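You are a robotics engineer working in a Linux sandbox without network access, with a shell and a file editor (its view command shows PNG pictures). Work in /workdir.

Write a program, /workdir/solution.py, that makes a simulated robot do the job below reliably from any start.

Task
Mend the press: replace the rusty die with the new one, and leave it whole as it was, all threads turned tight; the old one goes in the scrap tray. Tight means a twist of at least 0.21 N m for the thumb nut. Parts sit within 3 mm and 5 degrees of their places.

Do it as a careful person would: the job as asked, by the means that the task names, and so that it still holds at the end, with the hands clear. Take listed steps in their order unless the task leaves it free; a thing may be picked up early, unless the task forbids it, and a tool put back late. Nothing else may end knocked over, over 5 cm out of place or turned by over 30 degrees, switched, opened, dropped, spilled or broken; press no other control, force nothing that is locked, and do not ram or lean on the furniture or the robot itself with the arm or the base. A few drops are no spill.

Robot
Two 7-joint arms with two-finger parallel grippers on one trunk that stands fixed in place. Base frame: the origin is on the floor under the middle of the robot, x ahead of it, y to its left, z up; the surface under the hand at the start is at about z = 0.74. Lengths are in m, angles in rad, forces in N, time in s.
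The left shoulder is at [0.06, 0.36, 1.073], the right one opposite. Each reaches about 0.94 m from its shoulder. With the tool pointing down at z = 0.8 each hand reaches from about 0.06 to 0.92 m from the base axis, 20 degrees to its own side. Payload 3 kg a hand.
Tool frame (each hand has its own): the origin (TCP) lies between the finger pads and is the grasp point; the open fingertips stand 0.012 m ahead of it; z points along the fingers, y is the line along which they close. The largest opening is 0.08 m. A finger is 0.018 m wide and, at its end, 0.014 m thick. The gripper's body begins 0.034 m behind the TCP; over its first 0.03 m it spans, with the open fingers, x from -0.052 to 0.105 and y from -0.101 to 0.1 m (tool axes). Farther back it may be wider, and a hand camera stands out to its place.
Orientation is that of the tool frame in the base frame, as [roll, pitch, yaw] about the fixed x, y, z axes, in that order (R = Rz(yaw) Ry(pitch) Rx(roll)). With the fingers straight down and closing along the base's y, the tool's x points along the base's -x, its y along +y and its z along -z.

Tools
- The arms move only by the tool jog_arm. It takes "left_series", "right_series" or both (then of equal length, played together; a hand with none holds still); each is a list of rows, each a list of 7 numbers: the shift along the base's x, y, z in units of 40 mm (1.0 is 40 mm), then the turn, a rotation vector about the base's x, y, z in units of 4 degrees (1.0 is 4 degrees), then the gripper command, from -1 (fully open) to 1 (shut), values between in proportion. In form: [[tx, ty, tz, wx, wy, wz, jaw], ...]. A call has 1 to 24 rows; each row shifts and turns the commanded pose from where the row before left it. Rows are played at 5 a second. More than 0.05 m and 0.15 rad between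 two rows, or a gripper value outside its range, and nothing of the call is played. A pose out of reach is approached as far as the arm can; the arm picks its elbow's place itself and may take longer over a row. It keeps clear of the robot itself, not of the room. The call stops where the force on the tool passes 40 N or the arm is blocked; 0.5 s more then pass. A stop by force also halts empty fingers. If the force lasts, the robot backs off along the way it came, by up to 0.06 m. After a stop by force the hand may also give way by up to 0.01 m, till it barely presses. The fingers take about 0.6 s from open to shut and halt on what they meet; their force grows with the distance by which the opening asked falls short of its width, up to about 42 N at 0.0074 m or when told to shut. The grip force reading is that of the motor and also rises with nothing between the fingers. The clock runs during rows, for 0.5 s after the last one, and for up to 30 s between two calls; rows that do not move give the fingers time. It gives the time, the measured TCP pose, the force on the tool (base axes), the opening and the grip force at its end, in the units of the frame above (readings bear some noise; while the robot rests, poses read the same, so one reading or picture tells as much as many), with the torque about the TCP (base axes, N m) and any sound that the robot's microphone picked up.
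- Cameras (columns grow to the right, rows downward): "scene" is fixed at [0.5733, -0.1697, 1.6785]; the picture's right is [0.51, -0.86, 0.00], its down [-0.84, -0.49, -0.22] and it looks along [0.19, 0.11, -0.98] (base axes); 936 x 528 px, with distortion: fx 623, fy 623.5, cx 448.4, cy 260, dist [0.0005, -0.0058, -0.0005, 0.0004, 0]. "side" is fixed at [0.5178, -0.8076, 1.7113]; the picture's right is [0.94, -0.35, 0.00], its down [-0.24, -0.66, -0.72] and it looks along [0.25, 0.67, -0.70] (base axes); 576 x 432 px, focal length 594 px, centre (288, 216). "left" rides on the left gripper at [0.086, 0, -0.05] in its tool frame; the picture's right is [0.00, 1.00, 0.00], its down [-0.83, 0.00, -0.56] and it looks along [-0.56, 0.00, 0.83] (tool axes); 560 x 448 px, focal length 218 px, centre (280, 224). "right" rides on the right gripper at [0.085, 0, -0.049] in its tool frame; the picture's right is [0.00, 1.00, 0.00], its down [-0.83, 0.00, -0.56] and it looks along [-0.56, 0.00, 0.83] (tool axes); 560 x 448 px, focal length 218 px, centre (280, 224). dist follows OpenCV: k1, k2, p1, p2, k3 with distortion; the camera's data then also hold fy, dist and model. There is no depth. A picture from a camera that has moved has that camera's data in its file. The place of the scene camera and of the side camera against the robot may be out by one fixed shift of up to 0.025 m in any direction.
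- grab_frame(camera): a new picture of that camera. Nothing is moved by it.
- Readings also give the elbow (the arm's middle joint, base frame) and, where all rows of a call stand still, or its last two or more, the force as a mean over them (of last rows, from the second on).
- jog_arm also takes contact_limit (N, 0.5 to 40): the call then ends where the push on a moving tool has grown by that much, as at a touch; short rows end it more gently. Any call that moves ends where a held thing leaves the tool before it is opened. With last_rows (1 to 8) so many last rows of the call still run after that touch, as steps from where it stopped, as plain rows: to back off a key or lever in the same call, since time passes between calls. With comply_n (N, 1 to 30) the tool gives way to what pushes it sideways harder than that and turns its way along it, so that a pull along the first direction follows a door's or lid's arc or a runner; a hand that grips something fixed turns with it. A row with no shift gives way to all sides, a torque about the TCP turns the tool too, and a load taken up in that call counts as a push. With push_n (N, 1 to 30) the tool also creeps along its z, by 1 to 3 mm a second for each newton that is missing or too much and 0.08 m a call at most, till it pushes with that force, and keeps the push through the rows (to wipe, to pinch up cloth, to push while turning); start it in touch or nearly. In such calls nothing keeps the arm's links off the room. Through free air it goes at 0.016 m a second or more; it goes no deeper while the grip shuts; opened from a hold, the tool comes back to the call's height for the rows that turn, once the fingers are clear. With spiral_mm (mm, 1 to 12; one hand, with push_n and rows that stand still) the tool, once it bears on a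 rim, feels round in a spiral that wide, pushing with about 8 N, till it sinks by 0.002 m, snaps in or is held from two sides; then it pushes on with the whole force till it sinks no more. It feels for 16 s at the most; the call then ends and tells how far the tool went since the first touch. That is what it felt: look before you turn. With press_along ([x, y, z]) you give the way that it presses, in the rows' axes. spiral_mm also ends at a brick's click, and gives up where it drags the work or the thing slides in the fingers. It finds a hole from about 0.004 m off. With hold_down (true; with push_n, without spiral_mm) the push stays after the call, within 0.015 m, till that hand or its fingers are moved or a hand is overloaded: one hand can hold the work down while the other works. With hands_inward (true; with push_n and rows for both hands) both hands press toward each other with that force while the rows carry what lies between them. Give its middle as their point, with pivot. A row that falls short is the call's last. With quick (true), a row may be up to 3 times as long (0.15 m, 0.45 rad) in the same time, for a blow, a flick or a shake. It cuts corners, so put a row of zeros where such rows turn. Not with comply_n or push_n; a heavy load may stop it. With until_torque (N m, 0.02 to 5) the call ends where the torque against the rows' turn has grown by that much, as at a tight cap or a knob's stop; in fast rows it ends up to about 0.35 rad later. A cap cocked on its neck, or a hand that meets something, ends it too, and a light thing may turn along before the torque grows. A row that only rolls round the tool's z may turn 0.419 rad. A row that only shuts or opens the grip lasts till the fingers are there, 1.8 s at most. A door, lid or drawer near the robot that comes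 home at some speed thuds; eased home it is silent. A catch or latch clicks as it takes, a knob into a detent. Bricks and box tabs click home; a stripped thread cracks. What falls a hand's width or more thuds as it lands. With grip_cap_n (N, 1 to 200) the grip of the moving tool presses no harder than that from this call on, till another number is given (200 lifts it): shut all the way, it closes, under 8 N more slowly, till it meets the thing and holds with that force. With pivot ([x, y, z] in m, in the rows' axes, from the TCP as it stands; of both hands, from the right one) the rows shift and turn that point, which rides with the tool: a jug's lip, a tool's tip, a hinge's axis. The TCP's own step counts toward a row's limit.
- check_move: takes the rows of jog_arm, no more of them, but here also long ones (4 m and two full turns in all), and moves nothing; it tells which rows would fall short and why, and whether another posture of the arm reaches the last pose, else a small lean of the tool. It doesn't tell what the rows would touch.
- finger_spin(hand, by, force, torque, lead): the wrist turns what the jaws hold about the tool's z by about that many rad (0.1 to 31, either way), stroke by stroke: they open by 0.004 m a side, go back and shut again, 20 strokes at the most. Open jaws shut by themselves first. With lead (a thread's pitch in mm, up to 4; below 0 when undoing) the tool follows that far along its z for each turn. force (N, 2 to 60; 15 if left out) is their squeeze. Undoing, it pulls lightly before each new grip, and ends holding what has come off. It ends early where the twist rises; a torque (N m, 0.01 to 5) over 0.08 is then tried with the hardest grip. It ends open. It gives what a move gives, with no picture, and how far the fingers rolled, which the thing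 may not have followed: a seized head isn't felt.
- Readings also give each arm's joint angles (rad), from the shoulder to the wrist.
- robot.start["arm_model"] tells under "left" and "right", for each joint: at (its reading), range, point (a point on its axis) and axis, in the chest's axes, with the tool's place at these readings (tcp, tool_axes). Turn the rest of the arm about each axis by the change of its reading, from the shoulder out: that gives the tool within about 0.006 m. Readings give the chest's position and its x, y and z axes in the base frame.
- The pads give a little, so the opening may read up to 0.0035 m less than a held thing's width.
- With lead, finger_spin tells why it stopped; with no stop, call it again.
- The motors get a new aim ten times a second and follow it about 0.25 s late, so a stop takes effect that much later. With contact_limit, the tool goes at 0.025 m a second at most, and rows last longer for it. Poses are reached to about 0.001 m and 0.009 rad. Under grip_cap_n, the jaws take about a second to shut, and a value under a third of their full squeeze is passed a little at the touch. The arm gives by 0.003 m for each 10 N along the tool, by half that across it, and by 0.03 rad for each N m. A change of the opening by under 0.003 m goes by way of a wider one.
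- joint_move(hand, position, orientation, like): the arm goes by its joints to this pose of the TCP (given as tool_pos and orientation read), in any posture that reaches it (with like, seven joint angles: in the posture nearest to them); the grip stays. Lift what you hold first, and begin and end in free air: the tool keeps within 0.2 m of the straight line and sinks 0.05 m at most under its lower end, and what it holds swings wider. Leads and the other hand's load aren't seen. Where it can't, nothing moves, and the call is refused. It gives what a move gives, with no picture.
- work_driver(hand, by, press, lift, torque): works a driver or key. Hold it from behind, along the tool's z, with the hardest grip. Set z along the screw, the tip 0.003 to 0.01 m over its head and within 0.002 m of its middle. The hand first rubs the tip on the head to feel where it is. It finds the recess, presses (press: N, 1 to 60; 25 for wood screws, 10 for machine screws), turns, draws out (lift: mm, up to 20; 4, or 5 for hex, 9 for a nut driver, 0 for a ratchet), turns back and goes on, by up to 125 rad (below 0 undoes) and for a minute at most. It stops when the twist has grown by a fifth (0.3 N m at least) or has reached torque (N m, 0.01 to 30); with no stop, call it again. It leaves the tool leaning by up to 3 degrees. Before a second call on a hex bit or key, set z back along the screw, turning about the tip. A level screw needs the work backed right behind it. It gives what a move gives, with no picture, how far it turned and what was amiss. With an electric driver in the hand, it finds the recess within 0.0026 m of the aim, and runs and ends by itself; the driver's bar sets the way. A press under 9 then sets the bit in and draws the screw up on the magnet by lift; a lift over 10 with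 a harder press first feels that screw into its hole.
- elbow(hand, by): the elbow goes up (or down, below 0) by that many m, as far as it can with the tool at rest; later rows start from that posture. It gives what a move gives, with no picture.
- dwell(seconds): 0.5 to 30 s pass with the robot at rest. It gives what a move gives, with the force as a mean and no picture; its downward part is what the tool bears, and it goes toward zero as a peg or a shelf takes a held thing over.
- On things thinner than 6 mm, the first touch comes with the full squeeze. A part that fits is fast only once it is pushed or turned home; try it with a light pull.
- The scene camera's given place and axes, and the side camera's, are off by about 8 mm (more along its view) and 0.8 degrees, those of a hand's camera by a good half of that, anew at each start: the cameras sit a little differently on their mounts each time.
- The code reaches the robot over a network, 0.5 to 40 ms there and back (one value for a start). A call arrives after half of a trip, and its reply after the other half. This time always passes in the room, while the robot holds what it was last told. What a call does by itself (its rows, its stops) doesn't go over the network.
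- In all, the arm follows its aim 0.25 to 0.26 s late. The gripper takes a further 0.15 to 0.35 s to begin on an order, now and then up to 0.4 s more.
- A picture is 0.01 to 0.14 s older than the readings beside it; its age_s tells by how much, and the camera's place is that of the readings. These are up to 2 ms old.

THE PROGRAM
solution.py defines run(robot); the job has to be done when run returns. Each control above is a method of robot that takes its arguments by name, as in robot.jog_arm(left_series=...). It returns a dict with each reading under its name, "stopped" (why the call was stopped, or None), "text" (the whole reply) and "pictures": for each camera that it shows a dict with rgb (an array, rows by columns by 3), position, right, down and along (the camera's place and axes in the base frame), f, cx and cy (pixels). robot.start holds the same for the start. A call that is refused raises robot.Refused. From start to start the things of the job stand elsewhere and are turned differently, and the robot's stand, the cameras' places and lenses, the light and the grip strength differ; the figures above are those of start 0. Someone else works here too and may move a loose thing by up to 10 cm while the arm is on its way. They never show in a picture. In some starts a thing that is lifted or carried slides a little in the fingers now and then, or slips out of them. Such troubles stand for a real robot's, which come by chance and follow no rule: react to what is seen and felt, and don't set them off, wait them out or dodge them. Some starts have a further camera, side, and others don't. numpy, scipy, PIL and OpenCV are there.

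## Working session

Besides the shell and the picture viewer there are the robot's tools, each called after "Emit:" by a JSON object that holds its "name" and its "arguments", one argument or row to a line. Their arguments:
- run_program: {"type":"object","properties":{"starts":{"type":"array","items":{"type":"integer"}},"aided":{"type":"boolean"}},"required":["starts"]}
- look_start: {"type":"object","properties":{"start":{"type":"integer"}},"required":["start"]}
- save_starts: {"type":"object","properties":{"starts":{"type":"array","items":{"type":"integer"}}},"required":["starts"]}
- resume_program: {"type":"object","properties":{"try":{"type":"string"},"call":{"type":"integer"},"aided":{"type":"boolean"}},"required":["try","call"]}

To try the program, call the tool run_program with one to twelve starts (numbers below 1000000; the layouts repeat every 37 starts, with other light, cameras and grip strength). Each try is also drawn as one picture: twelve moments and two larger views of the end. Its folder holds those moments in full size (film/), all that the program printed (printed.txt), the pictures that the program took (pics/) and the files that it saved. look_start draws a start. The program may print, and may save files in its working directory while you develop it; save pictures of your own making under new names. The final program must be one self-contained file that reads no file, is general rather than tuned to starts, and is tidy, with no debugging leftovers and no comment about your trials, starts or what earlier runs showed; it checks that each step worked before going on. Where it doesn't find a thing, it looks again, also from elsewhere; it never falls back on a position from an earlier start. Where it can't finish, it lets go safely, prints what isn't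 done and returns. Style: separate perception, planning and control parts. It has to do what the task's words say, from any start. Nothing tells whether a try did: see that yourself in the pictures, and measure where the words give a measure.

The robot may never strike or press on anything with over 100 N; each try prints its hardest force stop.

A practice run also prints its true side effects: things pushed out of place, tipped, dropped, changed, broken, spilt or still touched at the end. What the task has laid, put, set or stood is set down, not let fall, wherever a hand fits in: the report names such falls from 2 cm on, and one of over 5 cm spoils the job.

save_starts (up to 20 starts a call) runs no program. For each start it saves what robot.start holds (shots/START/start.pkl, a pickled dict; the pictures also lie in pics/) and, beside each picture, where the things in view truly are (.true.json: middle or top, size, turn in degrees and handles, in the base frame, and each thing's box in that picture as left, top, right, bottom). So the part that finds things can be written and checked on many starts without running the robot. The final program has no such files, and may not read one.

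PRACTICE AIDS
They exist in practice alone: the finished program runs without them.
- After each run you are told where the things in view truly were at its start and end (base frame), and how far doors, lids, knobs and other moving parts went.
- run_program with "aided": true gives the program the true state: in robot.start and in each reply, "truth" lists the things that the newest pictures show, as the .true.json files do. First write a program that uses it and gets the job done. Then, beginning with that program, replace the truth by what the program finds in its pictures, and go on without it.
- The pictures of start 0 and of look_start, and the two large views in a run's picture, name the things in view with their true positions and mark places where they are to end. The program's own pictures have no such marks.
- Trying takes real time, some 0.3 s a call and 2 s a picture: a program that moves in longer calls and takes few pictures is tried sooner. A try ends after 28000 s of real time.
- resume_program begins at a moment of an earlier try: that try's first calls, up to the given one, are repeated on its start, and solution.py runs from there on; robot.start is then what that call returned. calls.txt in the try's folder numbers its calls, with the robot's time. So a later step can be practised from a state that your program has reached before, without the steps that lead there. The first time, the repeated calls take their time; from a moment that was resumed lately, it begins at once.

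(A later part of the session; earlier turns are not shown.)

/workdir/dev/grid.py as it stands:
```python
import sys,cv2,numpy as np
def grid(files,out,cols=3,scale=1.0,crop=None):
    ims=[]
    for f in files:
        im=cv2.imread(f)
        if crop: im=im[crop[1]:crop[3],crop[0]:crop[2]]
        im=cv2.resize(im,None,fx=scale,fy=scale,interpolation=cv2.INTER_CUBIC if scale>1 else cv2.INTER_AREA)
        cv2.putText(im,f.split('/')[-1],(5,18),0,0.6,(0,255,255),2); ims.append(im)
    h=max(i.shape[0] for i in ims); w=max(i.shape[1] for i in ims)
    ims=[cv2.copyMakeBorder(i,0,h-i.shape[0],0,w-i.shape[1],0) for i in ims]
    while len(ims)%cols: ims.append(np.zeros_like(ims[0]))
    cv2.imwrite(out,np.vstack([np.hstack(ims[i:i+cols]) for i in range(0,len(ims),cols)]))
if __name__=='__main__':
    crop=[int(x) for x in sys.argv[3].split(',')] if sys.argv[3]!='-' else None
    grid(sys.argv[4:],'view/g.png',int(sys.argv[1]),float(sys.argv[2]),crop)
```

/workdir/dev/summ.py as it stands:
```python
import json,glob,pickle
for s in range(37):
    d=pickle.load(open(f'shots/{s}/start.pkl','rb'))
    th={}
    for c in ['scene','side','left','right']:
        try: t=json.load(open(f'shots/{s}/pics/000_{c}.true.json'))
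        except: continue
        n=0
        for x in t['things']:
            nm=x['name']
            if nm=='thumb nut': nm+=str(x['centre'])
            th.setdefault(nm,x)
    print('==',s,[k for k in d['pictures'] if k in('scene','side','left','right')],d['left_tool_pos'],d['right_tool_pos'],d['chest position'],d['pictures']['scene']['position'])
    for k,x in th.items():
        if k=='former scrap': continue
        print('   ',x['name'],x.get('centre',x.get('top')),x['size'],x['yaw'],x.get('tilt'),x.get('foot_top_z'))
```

View /workdir/start0/pics/000_scene.png

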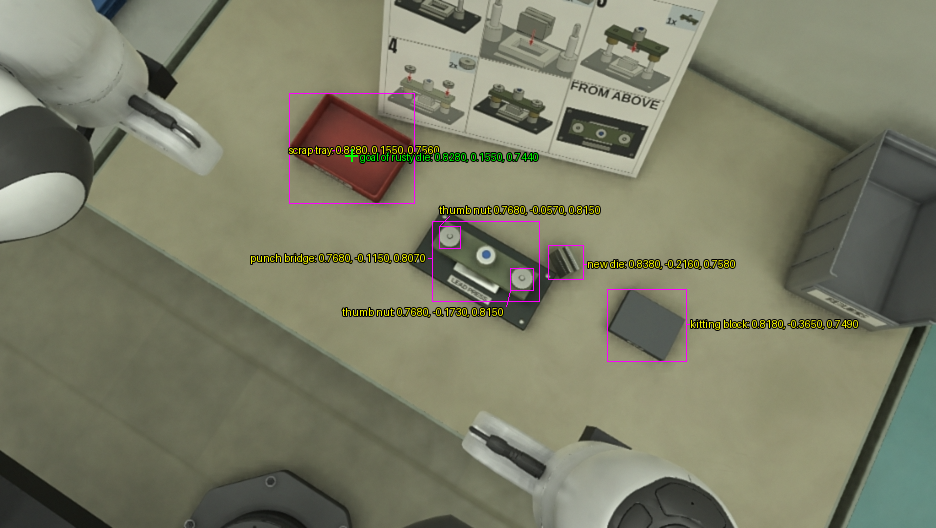

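```bash
cd /workdir && python3 dev/grid.py 4 0.5 - $(for i in $(seq 1 20); do echo shots/$i/pics/000_scene.png; done) && cp view/g.png view/a.png && python3 dev/grid.py 4 0.5 - $(for i in $(seq 21 36); do echo shots/$i/pics/000_scene.png; done) && cp view/g.png view/b.png; python3 dev/summ.py | grep -E "new die|==" | paste - - | cut -c1-220 | sed -e "s/\['scene', 'right', 'left', 'side'\]//" | head -40
```

```text
== 0  [0.6517, 0.2499, 1.0327] [0.5631, -0.2975, 1.0703] [-0.0, -0.0, 1.073] [ 0.5733 -0.1697  1.6785]	    new die [0.838, -0.216, 0.758] [0.04, 0.026, 0.027] -125.0 30 [0.739, 0.776]
== 1  [0.5478, 0.2873, 1.1072] [0.5571, -0.2104, 1.1117] [0.0, -0.0002, 1.073] [ 0.5578 -0.194   1.671 ]	    new die [0.699, -0.163, 0.753] [0.04, 0.026, 0.027] 63.0 0 [0.74, 0.767]
== 2  [0.5214, 0.2595, 1.0458] [0.6311, -0.2515, 1.0612] [0.0001, -0.0, 1.0729] [0.4745 0.181  1.7155]	    new die [0.742, -0.233, 0.771] [0.04, 0.026, 0.027] -89.0 0 [0.758, 0.785]
== 3  [0.5988, 0.1156, 1.0212] [0.5093, -0.334, 1.0459] [-0.0002, -0.0, 1.073] [0.5812 0.0689 1.7362]	    new die [0.726, -0.265, 0.753] [0.04, 0.026, 0.027] -34.0 0 [0.74, 0.767]
== 4  [0.6371, 0.2675, 1.0373] [0.5968, -0.1458, 1.0293] [-0.0001, -0.0001, 1.073] [0.4221 0.0227 1.7446]	    new die [0.676, -0.063, 0.753] [0.04, 0.026, 0.027] 25.0 0 [0.74, 0.767]
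== 5  [0.5677, 0.2614, 1.0553] [0.4981, -0.2034, 1.0631] [0.0001, 0.0002, 1.0731] [ 0.4827 -0.0078  1.7057]	    new die [0.862, 0.002, 0.753] [0.04, 0.026, 0.027] 91.0 0 [0.74, 0.767]
== 6  [0.4853, 0.1815, 1.0711] [0.4835, -0.2126, 1.0152] [-0.0001, -0.0001, 1.0729] [0.5242 0.1332 1.6717]	    new die [0.876, -0.146, 0.753] [0.04, 0.026, 0.027] 53.0 0 [0.74, 0.767]
== 7  [0.5374, 0.296, 1.0307] [0.5334, -0.1955, 1.123] [-0.0, 0.0, 1.073] [0.5073 0.1694 1.731 ]	    new die [0.693, -0.142, 0.753] [0.04, 0.026, 0.027] 30.0 0 [0.74, 0.767]
== 8  [0.4734, 0.2372, 1.0313] [0.5934, -0.1846, 1.0332] [-0.0001, 0.0, 1.073] [ 0.5556 -0.1973  1.6826]	    new die [0.8, -0.148, 0.753] [0.04, 0.026, 0.027] 13.0 0 [0.74, 0.767]
== 9  [0.6193, 0.3164, 1.104] [0.5046, -0.1292, 1.1089] [0.0001, -0.0001, 1.0731] [ 0.5231 -0.0545  1.6932]	    new die [0.671, -0.03, 0.753] [0.04, 0.026, 0.027] -121.0 0 [0.74, 0.767]
== 10  [0.5621, 0.1672, 1.091] [0.514, -0.2067, 1.0494] [-0.0001, 0.0001, 1.0729] [ 0.4838 -0.0399  1.7008]	    new die [0.718, -0.231, 0.753] [0.04, 0.026, 0.027] -98.0 0 [0.74, 0.767]
== 11  [0.5514, 0.3325, 1.0317] [0.5114, -0.1706, 1.1022] [0.0, -0.0003, 1.0732] [ 0.4879 -0.0226  1.7144]	    new die [0.746, -0.08, 0.753] [0.04, 0.026, 0.027] -129.0 0 [0.74, 0.767]
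== 12  [0.5306, 0.2244, 1.0589] [0.51, -0.1854, 1.1153] [0.0, -0.0, 1.073] [0.632  0.1341 1.7255]	    new die [0.699, -0.224, 0.753] [0.04, 0.026, 0.027] 46.0 0 [0.74, 0.767]
== 13  [0.4529, 0.2552, 1.1164] [0.6334, -0.2853, 1.0175] [-0.0, 0.0001, 1.0728] [ 0.5552 -0.0259  1.7573]	    new die [0.859, -0.068, 0.753] [0.04, 0.026, 0.027] -164.0 0 [0.74, 0.767]
== 14  [0.532, 0.2183, 1.0979] [0.5352, -0.2699, 1.0608] [-0.0, -0.0, 1.0731] [ 0.5138 -0.0035  1.7133]	    new die [0.829, -0.144, 0.753] [0.04, 0.026, 0.027] -166.0 0 [0.74, 0.767]
== 15  [0.4689, 0.2126, 1.0393] [0.6317, -0.2254, 1.0192] [0.0001, 0.0, 1.0731] [0.3997 0.1215 1.7096]	    new die [0.883, -0.303, 0.753] [0.04, 0.026, 0.027] -46.0 0 [0.74, 0.767]
== 16  [0.5724, 0.2721, 1.0649] [0.4785, -0.2806, 1.123] [-0.0001, 0.0001, 1.073] [0.5338 0.1183 1.7511]	    new die [0.773, -0.344, 0.753] [0.04, 0.026, 0.027] -4.0 0 [0.74, 0.767]
== 17  [0.5667, 0.2501, 1.081] [0.5952, -0.2093, 1.0755] [-0.0, -0.0002, 1.0731] [ 4.0800e-01 -3.0000e-04  1.6928e+00]	    new die [0.685, 0.025, 0.753] [0.04, 0.026, 0.027] 45.0 0 [0.74
== 18  [0.5373, 0.1941, 1.0241] [0.5824, -0.2147, 1.0284] [0.0001, -0.0001, 1.0728] [0.4268 0.0778 1.697 ]	    new die [0.727, -0.187, 0.753] [0.04, 0.026, 0.027] -5.0 0 [0.74, 0.767]
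== 19  [0.5574, 0.2053, 1.0322] [0.5789, -0.2704, 1.0703] [-0.0, -0.0001, 1.0732] [ 0.5414 -0.244   1.7074]	    new die [0.699, -0.208, 0.753] [0.04, 0.026, 0.027] -165.0 0 [0.74, 0.767]
== 20  [0.5013, 0.1964, 1.0691] [0.5336, -0.1966, 1.0947] [-0.0, -0.0, 1.0728] [0.4705 0.0788 1.7086]	    new die [0.725, -0.204, 0.753] [0.04, 0.026, 0.027] -14.0 0 [0.74, 0.767]
== 21  [0.643, 0.1896, 1.0577] [0.5738, -0.3706, 1.0274] [0.0, -0.0001, 1.073] [ 0.4727 -0.1809  1.7247]	    new die [0.691, -0.169, 0.753] [0.04, 0.026, 0.027] 145.0 0 [0.74, 0.767]
== 22  [0.472, 0.2416, 1.017] [0.5986, -0.2159, 1.1178] [0.0002, 0.0002, 1.073] [ 0.515  -0.0182  1.749 ]	    new die [0.9, -0.315, 0.753] [0.04, 0.026, 0.027] -160.0 0 [0.74, 0.767]
== 23  [0.5735, 0.2722, 1.0903] [0.4928, -0.1844, 1.0598] [0.0001, -0.0, 1.073] [ 0.828  -0.0451  1.7052]	    new die [0.753, -0.173, 0.753] [0.04, 0.026, 0.027] -145.0 0 [0.74, 0.767]
== 24  [0.4062, 0.0596, 1.098] [0.5308, -0.3318, 1.1139] [0.0001, -0.0001, 1.0731] [ 0.4596 -0.1628  1.7271]	    new die [0.841, -0.222, 0.753] [0.04, 0.026, 0.027] -4.0 0 [0.74, 0.767]
== 25  [0.601, 0.2988, 1.1028] [0.5981, -0.282, 1.0828] [0.0, -0.0001, 1.073] [ 0.5185 -0.0863  1.7053]	    new die [0.851, 0.02, 0.753] [0.04, 0.026, 0.027] -91.0 0 [0.74, 0.767]
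== 26  [0.4878, 0.233, 1.1202] [0.6146, -0.2098, 1.1055] [-0.0001, -0.0, 1.0729] [0.5525 0.3225 1.6824]	    new die [0.675, 0.032, 0.753] [0.04, 0.026, 0.027] -33.0 0 [0.74, 0.767]
== 27  [0.5223, 0.2645, 1.026] [0.6623, -0.2227, 1.0383] [0.0, -0.0001, 1.073] [ 0.483  -0.1034  1.7377]	    new die [0.676, -0.101, 0.753] [0.04, 0.026, 0.027] -151.0 0 [0.74, 0.767]
== 28  [0.4944, 0.2655, 1.0168] [0.5009, -0.1799, 1.1139] [0.0, -0.0001, 1.0731] [0.4861 0.1091 1.6879]	    new die [0.878, -0.184, 0.753] [0.04, 0.026, 0.027] 57.0 0 [0.74, 0.767]
== 29  [0.498, 0.2554, 1.0276] [0.5122, -0.1984, 1.1161] [0.0002, 0.0002, 1.0729] [ 0.4259 -0.0423  1.6923]	    new die [0.885, -0.254, 0.753] [0.04, 0.026, 0.027] 46.0 0 [0.74, 0.767]
== 30  [0.467, 0.2421, 1.0705] [0.5484, -0.2673, 1.024] [-0.0001, -0.0001, 1.073] [ 0.5238 -0.1115  1.7117]	    new die [0.687, -0.126, 0.753] [0.04, 0.026, 0.027] -118.0 0 [0.74, 0.767]
== 31  [0.6242, 0.2667, 1.028] [0.453, -0.2578, 1.0531] [0.0, -0.0001, 1.073] [ 0.4946 -0.0979  1.6963]	    new die [0.837, -0.037, 0.76] [0.04, 0.026, 0.027] -35.0 19 [0.74, 0.78]
== 32  [0.6046, 0.2567, 1.0823] [0.5375, -0.2081, 1.1208] [0.0001, 0.0002, 1.0729] [0.3747 0.0788 1.67  ]	    new die [0.703, -0.173, 0.753] [0.04, 0.026, 0.027] -151.0 0 [0.74, 0.767]
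== 33  [0.6649, 0.2028, 1.1009] [0.5575, -0.2365, 1.1037] [0.0, -0.0001, 1.0731] [0.5482 0.0768 1.6912]	    new die [0.861, -0.182, 0.753] [0.04, 0.026, 0.027] 24.0 0 [0.74, 0.767]
== 34  [0.5267, 0.1913, 1.1207] [0.6152, -0.2853, 1.068] [0.0, 0.0, 1.0732] [ 0.6807 -0.0844  1.7359]	    new die [0.822, -0.147, 0.753] [0.04, 0.026, 0.027] 159.0 0 [0.74, 0.767]
== 35  [0.6358, 0.2404, 1.0735] [0.6209, -0.2062, 1.0177] [0.0002, 0.0, 1.073] [ 0.4589 -0.0055  1.6855]	    new die [0.825, -0.153, 0.771] [0.04, 0.026, 0.027] 55.0 0 [0.758, 0.785]
== 36  [0.5677, 0.3676, 1.0835] [0.6676, -0.1576, 1.0892] [0.0, -0.0002, 1.073] [0.472  0.1118 1.6921]	    new die [0.809, -0.07, 0.753] [0.04, 0.026, 0.027] 4.0 0 [0.74, 0.767]
```

View /workdir/view/a.png

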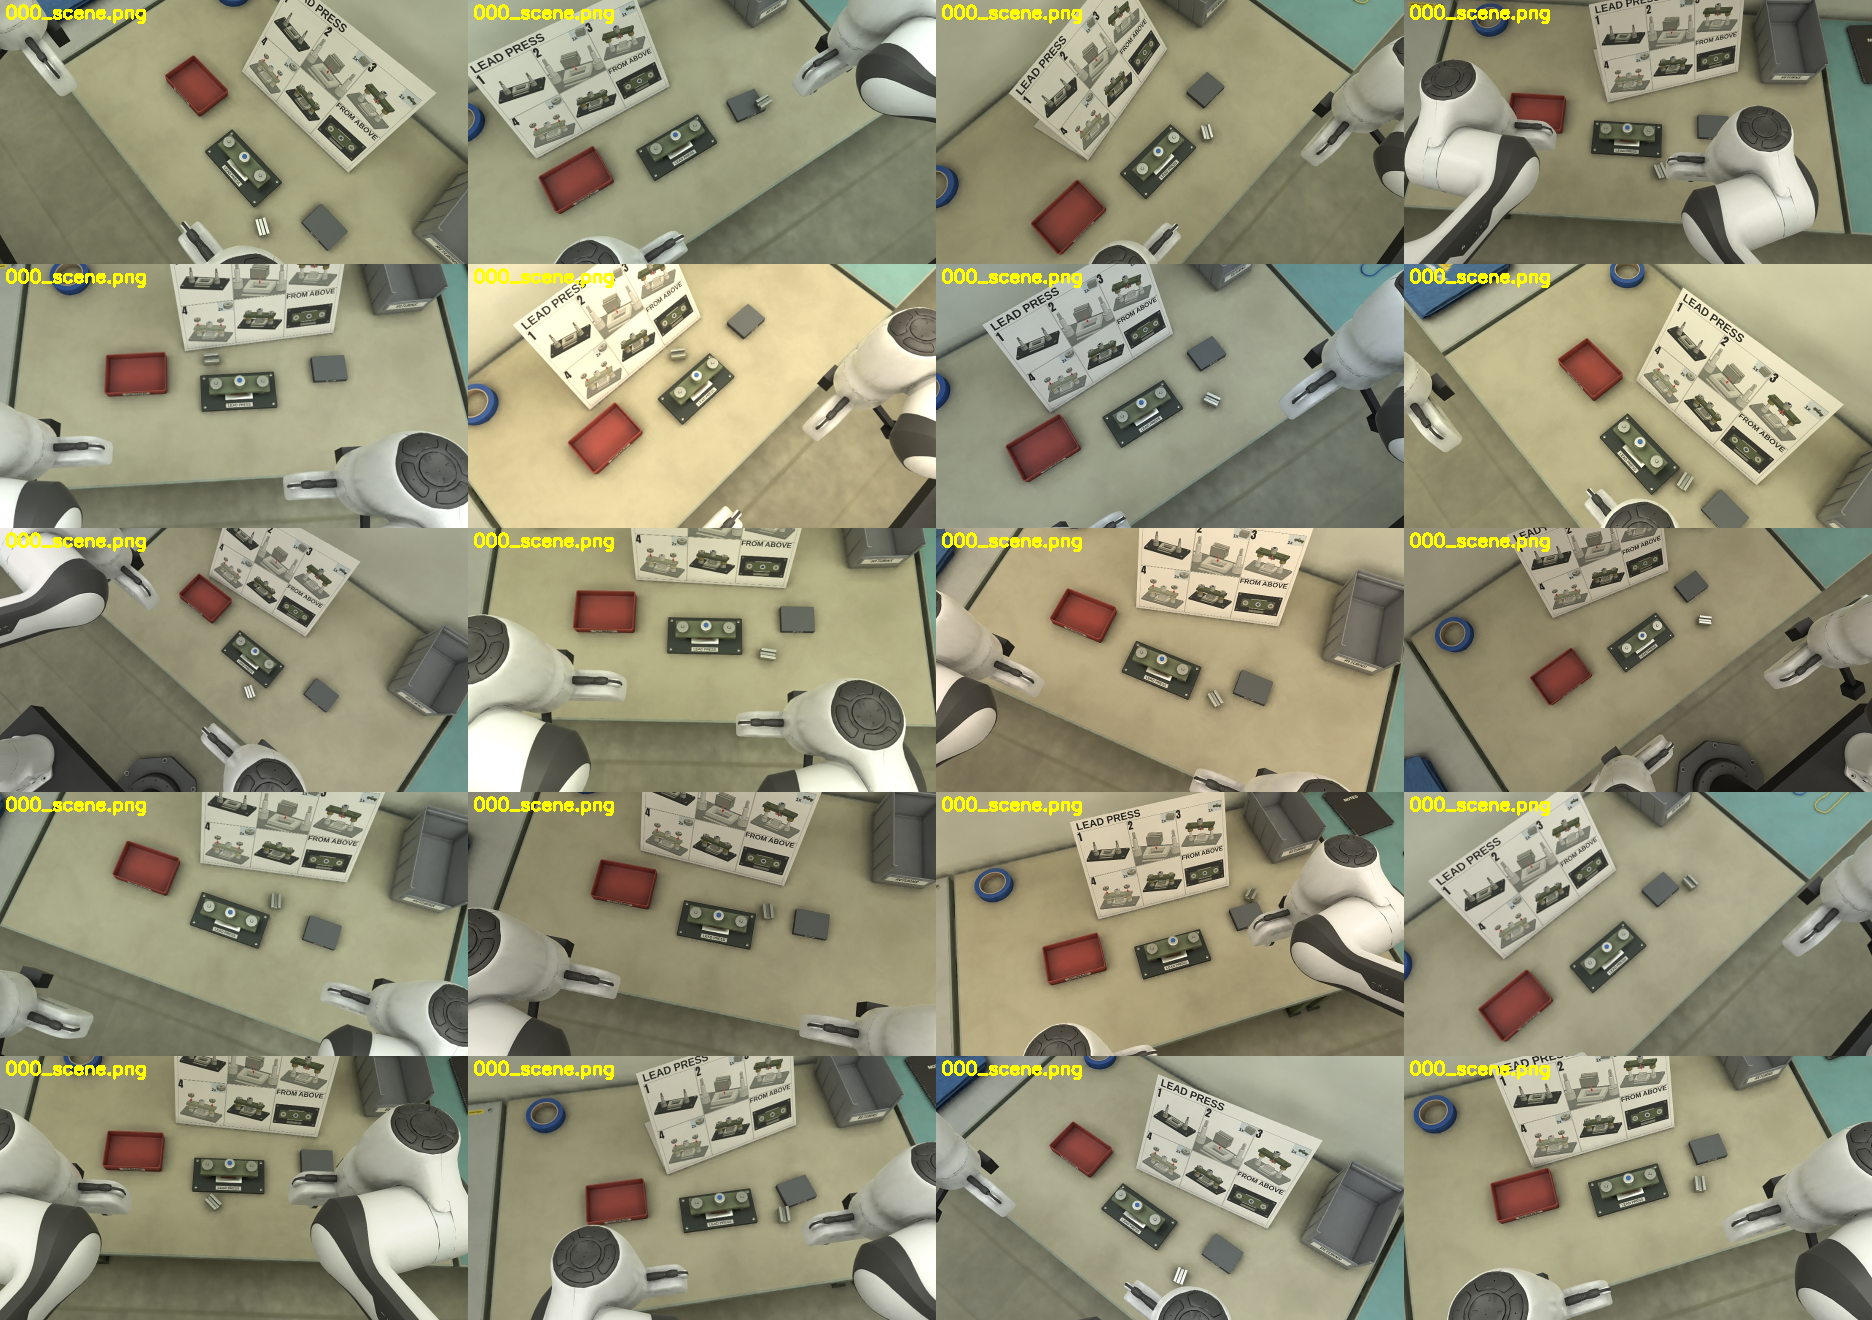

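```bash
cd /workdir && python3 dev/grid.py 4 0.85 - $(ls runs/007_start1/pics/*right.png | head -12); ls runs/007_start1/pics/*right.png | wc -l; ls runs/015_start1/pics/*right.png | wc -l; ls runs/008_start1/pics/*right.png | wc -l; cat runs/007_start1/pics/$(ls runs/007_start1/pics | grep right.json | sed -n 2p); cat shots/0/pics/000_scene.true.json | head -c 2500
```

```text
18
14
23
{"position": [0.8432, -0.0289, 0.9145], "right": [0.5039, -0.8638, 0.0005], "down": [-0.7124, -0.4153, 0.5656], "along": [-0.4884, -0.2854, -0.8246], "f": 217.5, "cx": 280.0, "cy": 224.0, "age_s": 0.022}{"time_s": 0.0, "things": [{"name": "new die", "centre": [0.838, -0.216, 0.758], "size": [0.04, 0.026, 0.027], "yaw": -125.0, "tilt": 30, "foot_top_z": [0.739, 0.776], "box": [548, 245, 583, 279]}, {"name": "punch bridge", "centre": [0.768, -0.115, 0.807], "size": [0.152, 0.042, 0.066], "yaw": -90.0, "tilt": 0, "foot_top_z": [0.774, 0.84], "box": [432, 221, 539, 301]}, {"name": "thumb nut", "centre": [0.768, -0.057, 0.815], "size": [0.03, 0.03, 0.014], "yaw": -90.0, "tilt": 0, "foot_top_z": [0.808, 0.822], "box": [439, 226, 460, 248]}, {"name": "thumb nut", "centre": [0.768, -0.173, 0.815], "size": [0.03, 0.03, 0.014], "yaw": -90.0, "tilt": 0, "foot_top_z": [0.808, 0.822], "box": [510, 268, 533, 290]}, {"name": "rusty die", "centre": [0.768, -0.115, 0.765], "size": [0.04, 0.026, 0.027], "yaw": -90.0, "tilt": 0, "foot_top_z": [0.752, 0.779]}, {"name": "former scrap", "top": [0.828, 0.155, 0.744], "size": [0.154, 0.104], "yaw": -90.0}, {"name": "scrap tray", "centre": [0.828, 0.155, 0.756], "size": [0.16, 0.11, 0.032], "yaw": -90.0, "tilt": 0, "foot_top_z": [0.74, 0.772], "box": [289, 93, 414, 203]}, {"name": "kitting block", "centre": [0.818, -0.365, 0.749], "size": [0.09, 0.07, 0.018], "yaw":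 -90.0, "tilt": 0, "foot_top_z": [0.74, 0.758], "box": [607, 289, 686, 361]}]}
```

View /workdir/view/g.png

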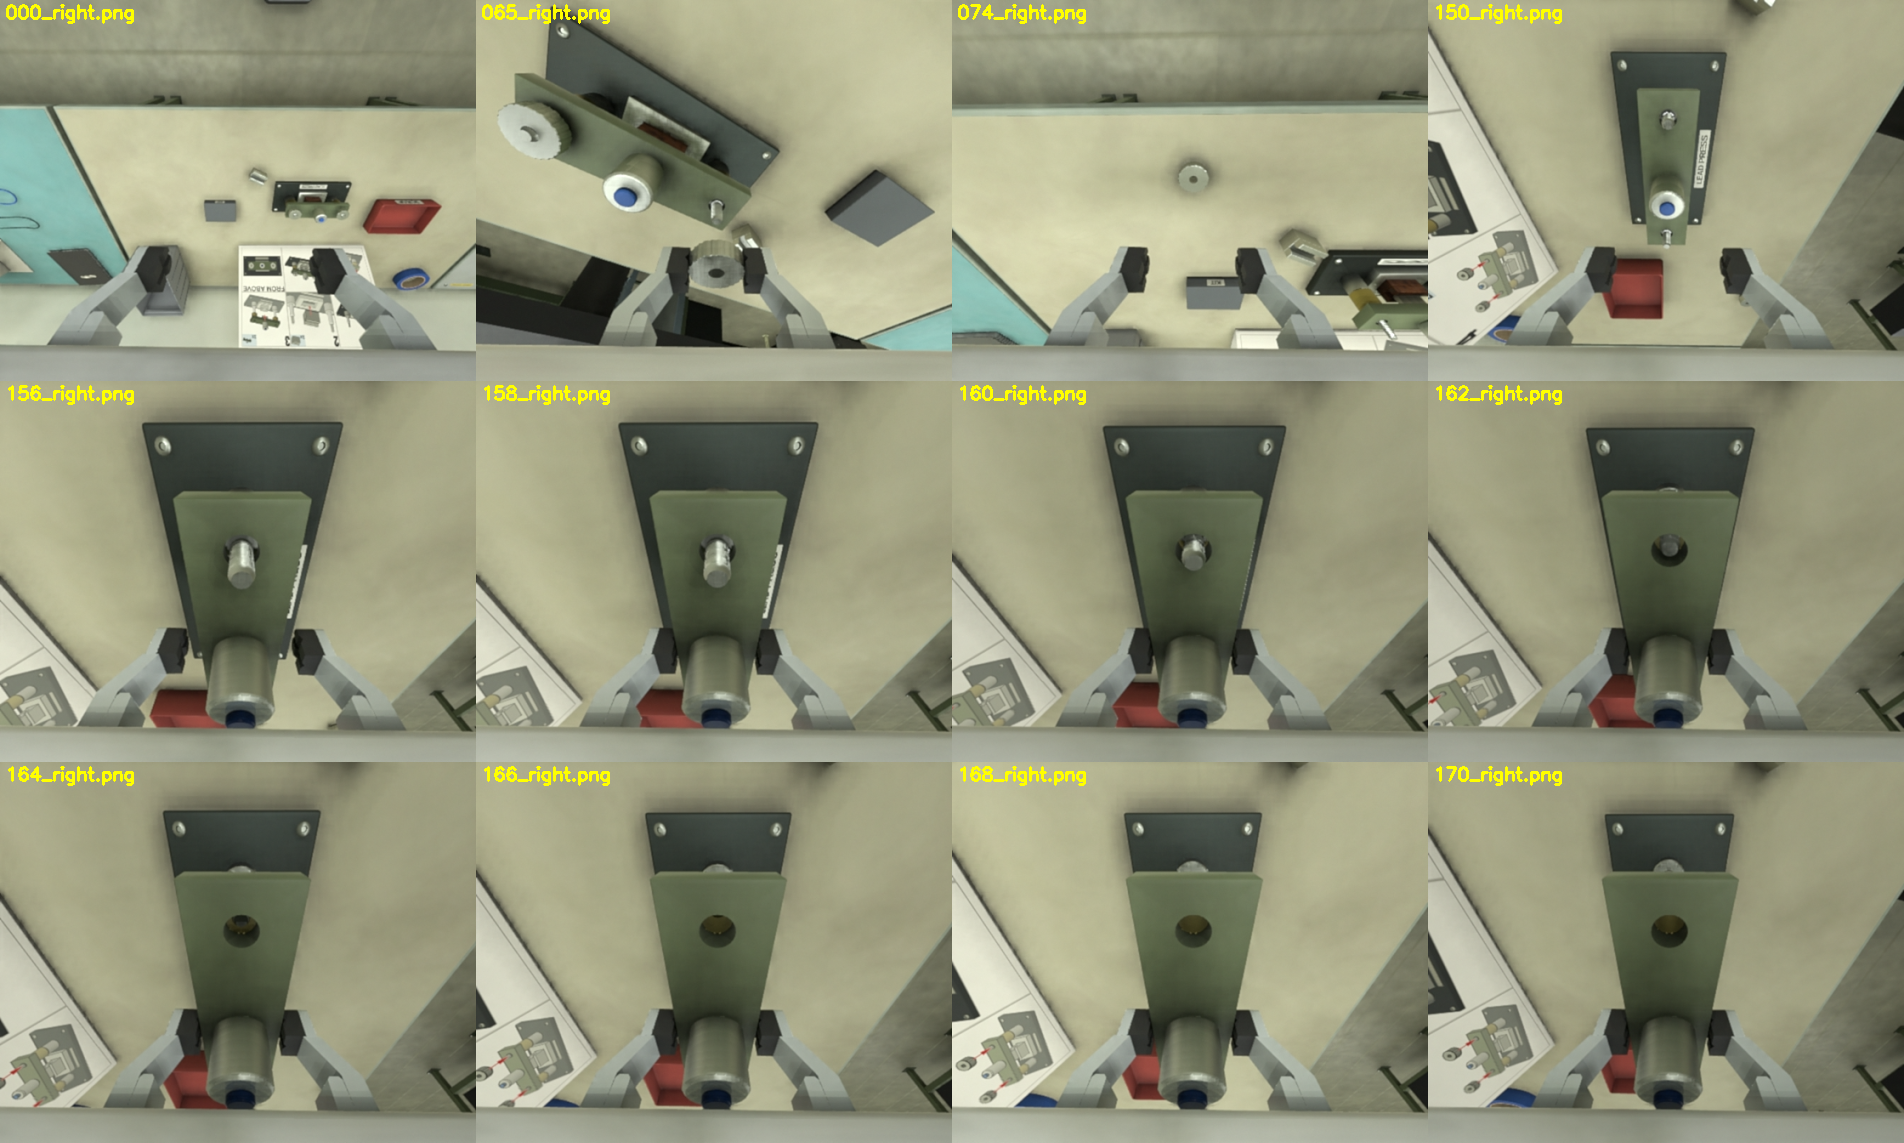

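```bash
cd /workdir && python3 dev/grid.py 4 0.85 - $(ls runs/015_start1/pics/*right.png | tail -12); cp view/g.png view/a.png;  python3 dev/grid.py 4 0.85 - $(ls runs/007_start1/pics/*right.png | tail -6) $(ls runs/008_start1/pics/*right.png | tail -14 | awk 'NR==1||NR==3||NR==5||NR==8||NR==11||NR==13'); cp view/g.png view/b.png
```

```text
(no output)
```

View /workdir/view/a.png

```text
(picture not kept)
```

View /workdir/view/b.png

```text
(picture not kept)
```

```bash
cd /workdir && python3 - <<'E'
import cv2,numpy as np,glob
def crop(f,x0,y0,x1,y1,s=600):
    im=cv2.imread(f)[y0:y1,x0:x1]; return cv2.resize(im,(s,s),interpolation=cv2.INTER_CUBIC)
a=sorted(glob.glob('runs/003_start1/pics/*right.png')); print(a)
ims=[crop('runs/015_start1/pics/017_right.png',220,235,340,355),crop('runs/015_start1/pics/045_right.png',220,210,340,330),crop('runs/015_start1/pics/041_right.png',220,210,340,330),
crop('runs/007_start1/pics/065_right.png',220,245,340,365),crop(a[2],140,100,420,380),crop(a[6],140,100,420,380)]
cv2.imwrite('view/g.png',np.vstack([np.hstack(ims[:3]),np.hstack(ims[3:])]))
E
```

```text
['runs/003_start1/pics/000_right.png', 'runs/003_start1/pics/002_right.png', 'runs/003_start1/pics/004_right.png', 'runs/003_start1/pics/006_right.png', 'runs/003_start1/pics/010_right.png', 'runs/003_start1/pics/012_right.png', 'runs/003_start1/pics/015_right.png', 'runs/003_start1/pics/017_right.png', 'runs/003_start1/pics/021_right.png', 'runs/003_start1/pics/023_right.png', 'runs/003_start1/pics/027_right.png', 'runs/003_start1/pics/029_right.png', 'runs/003_start1/pics/032_right.png']
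```

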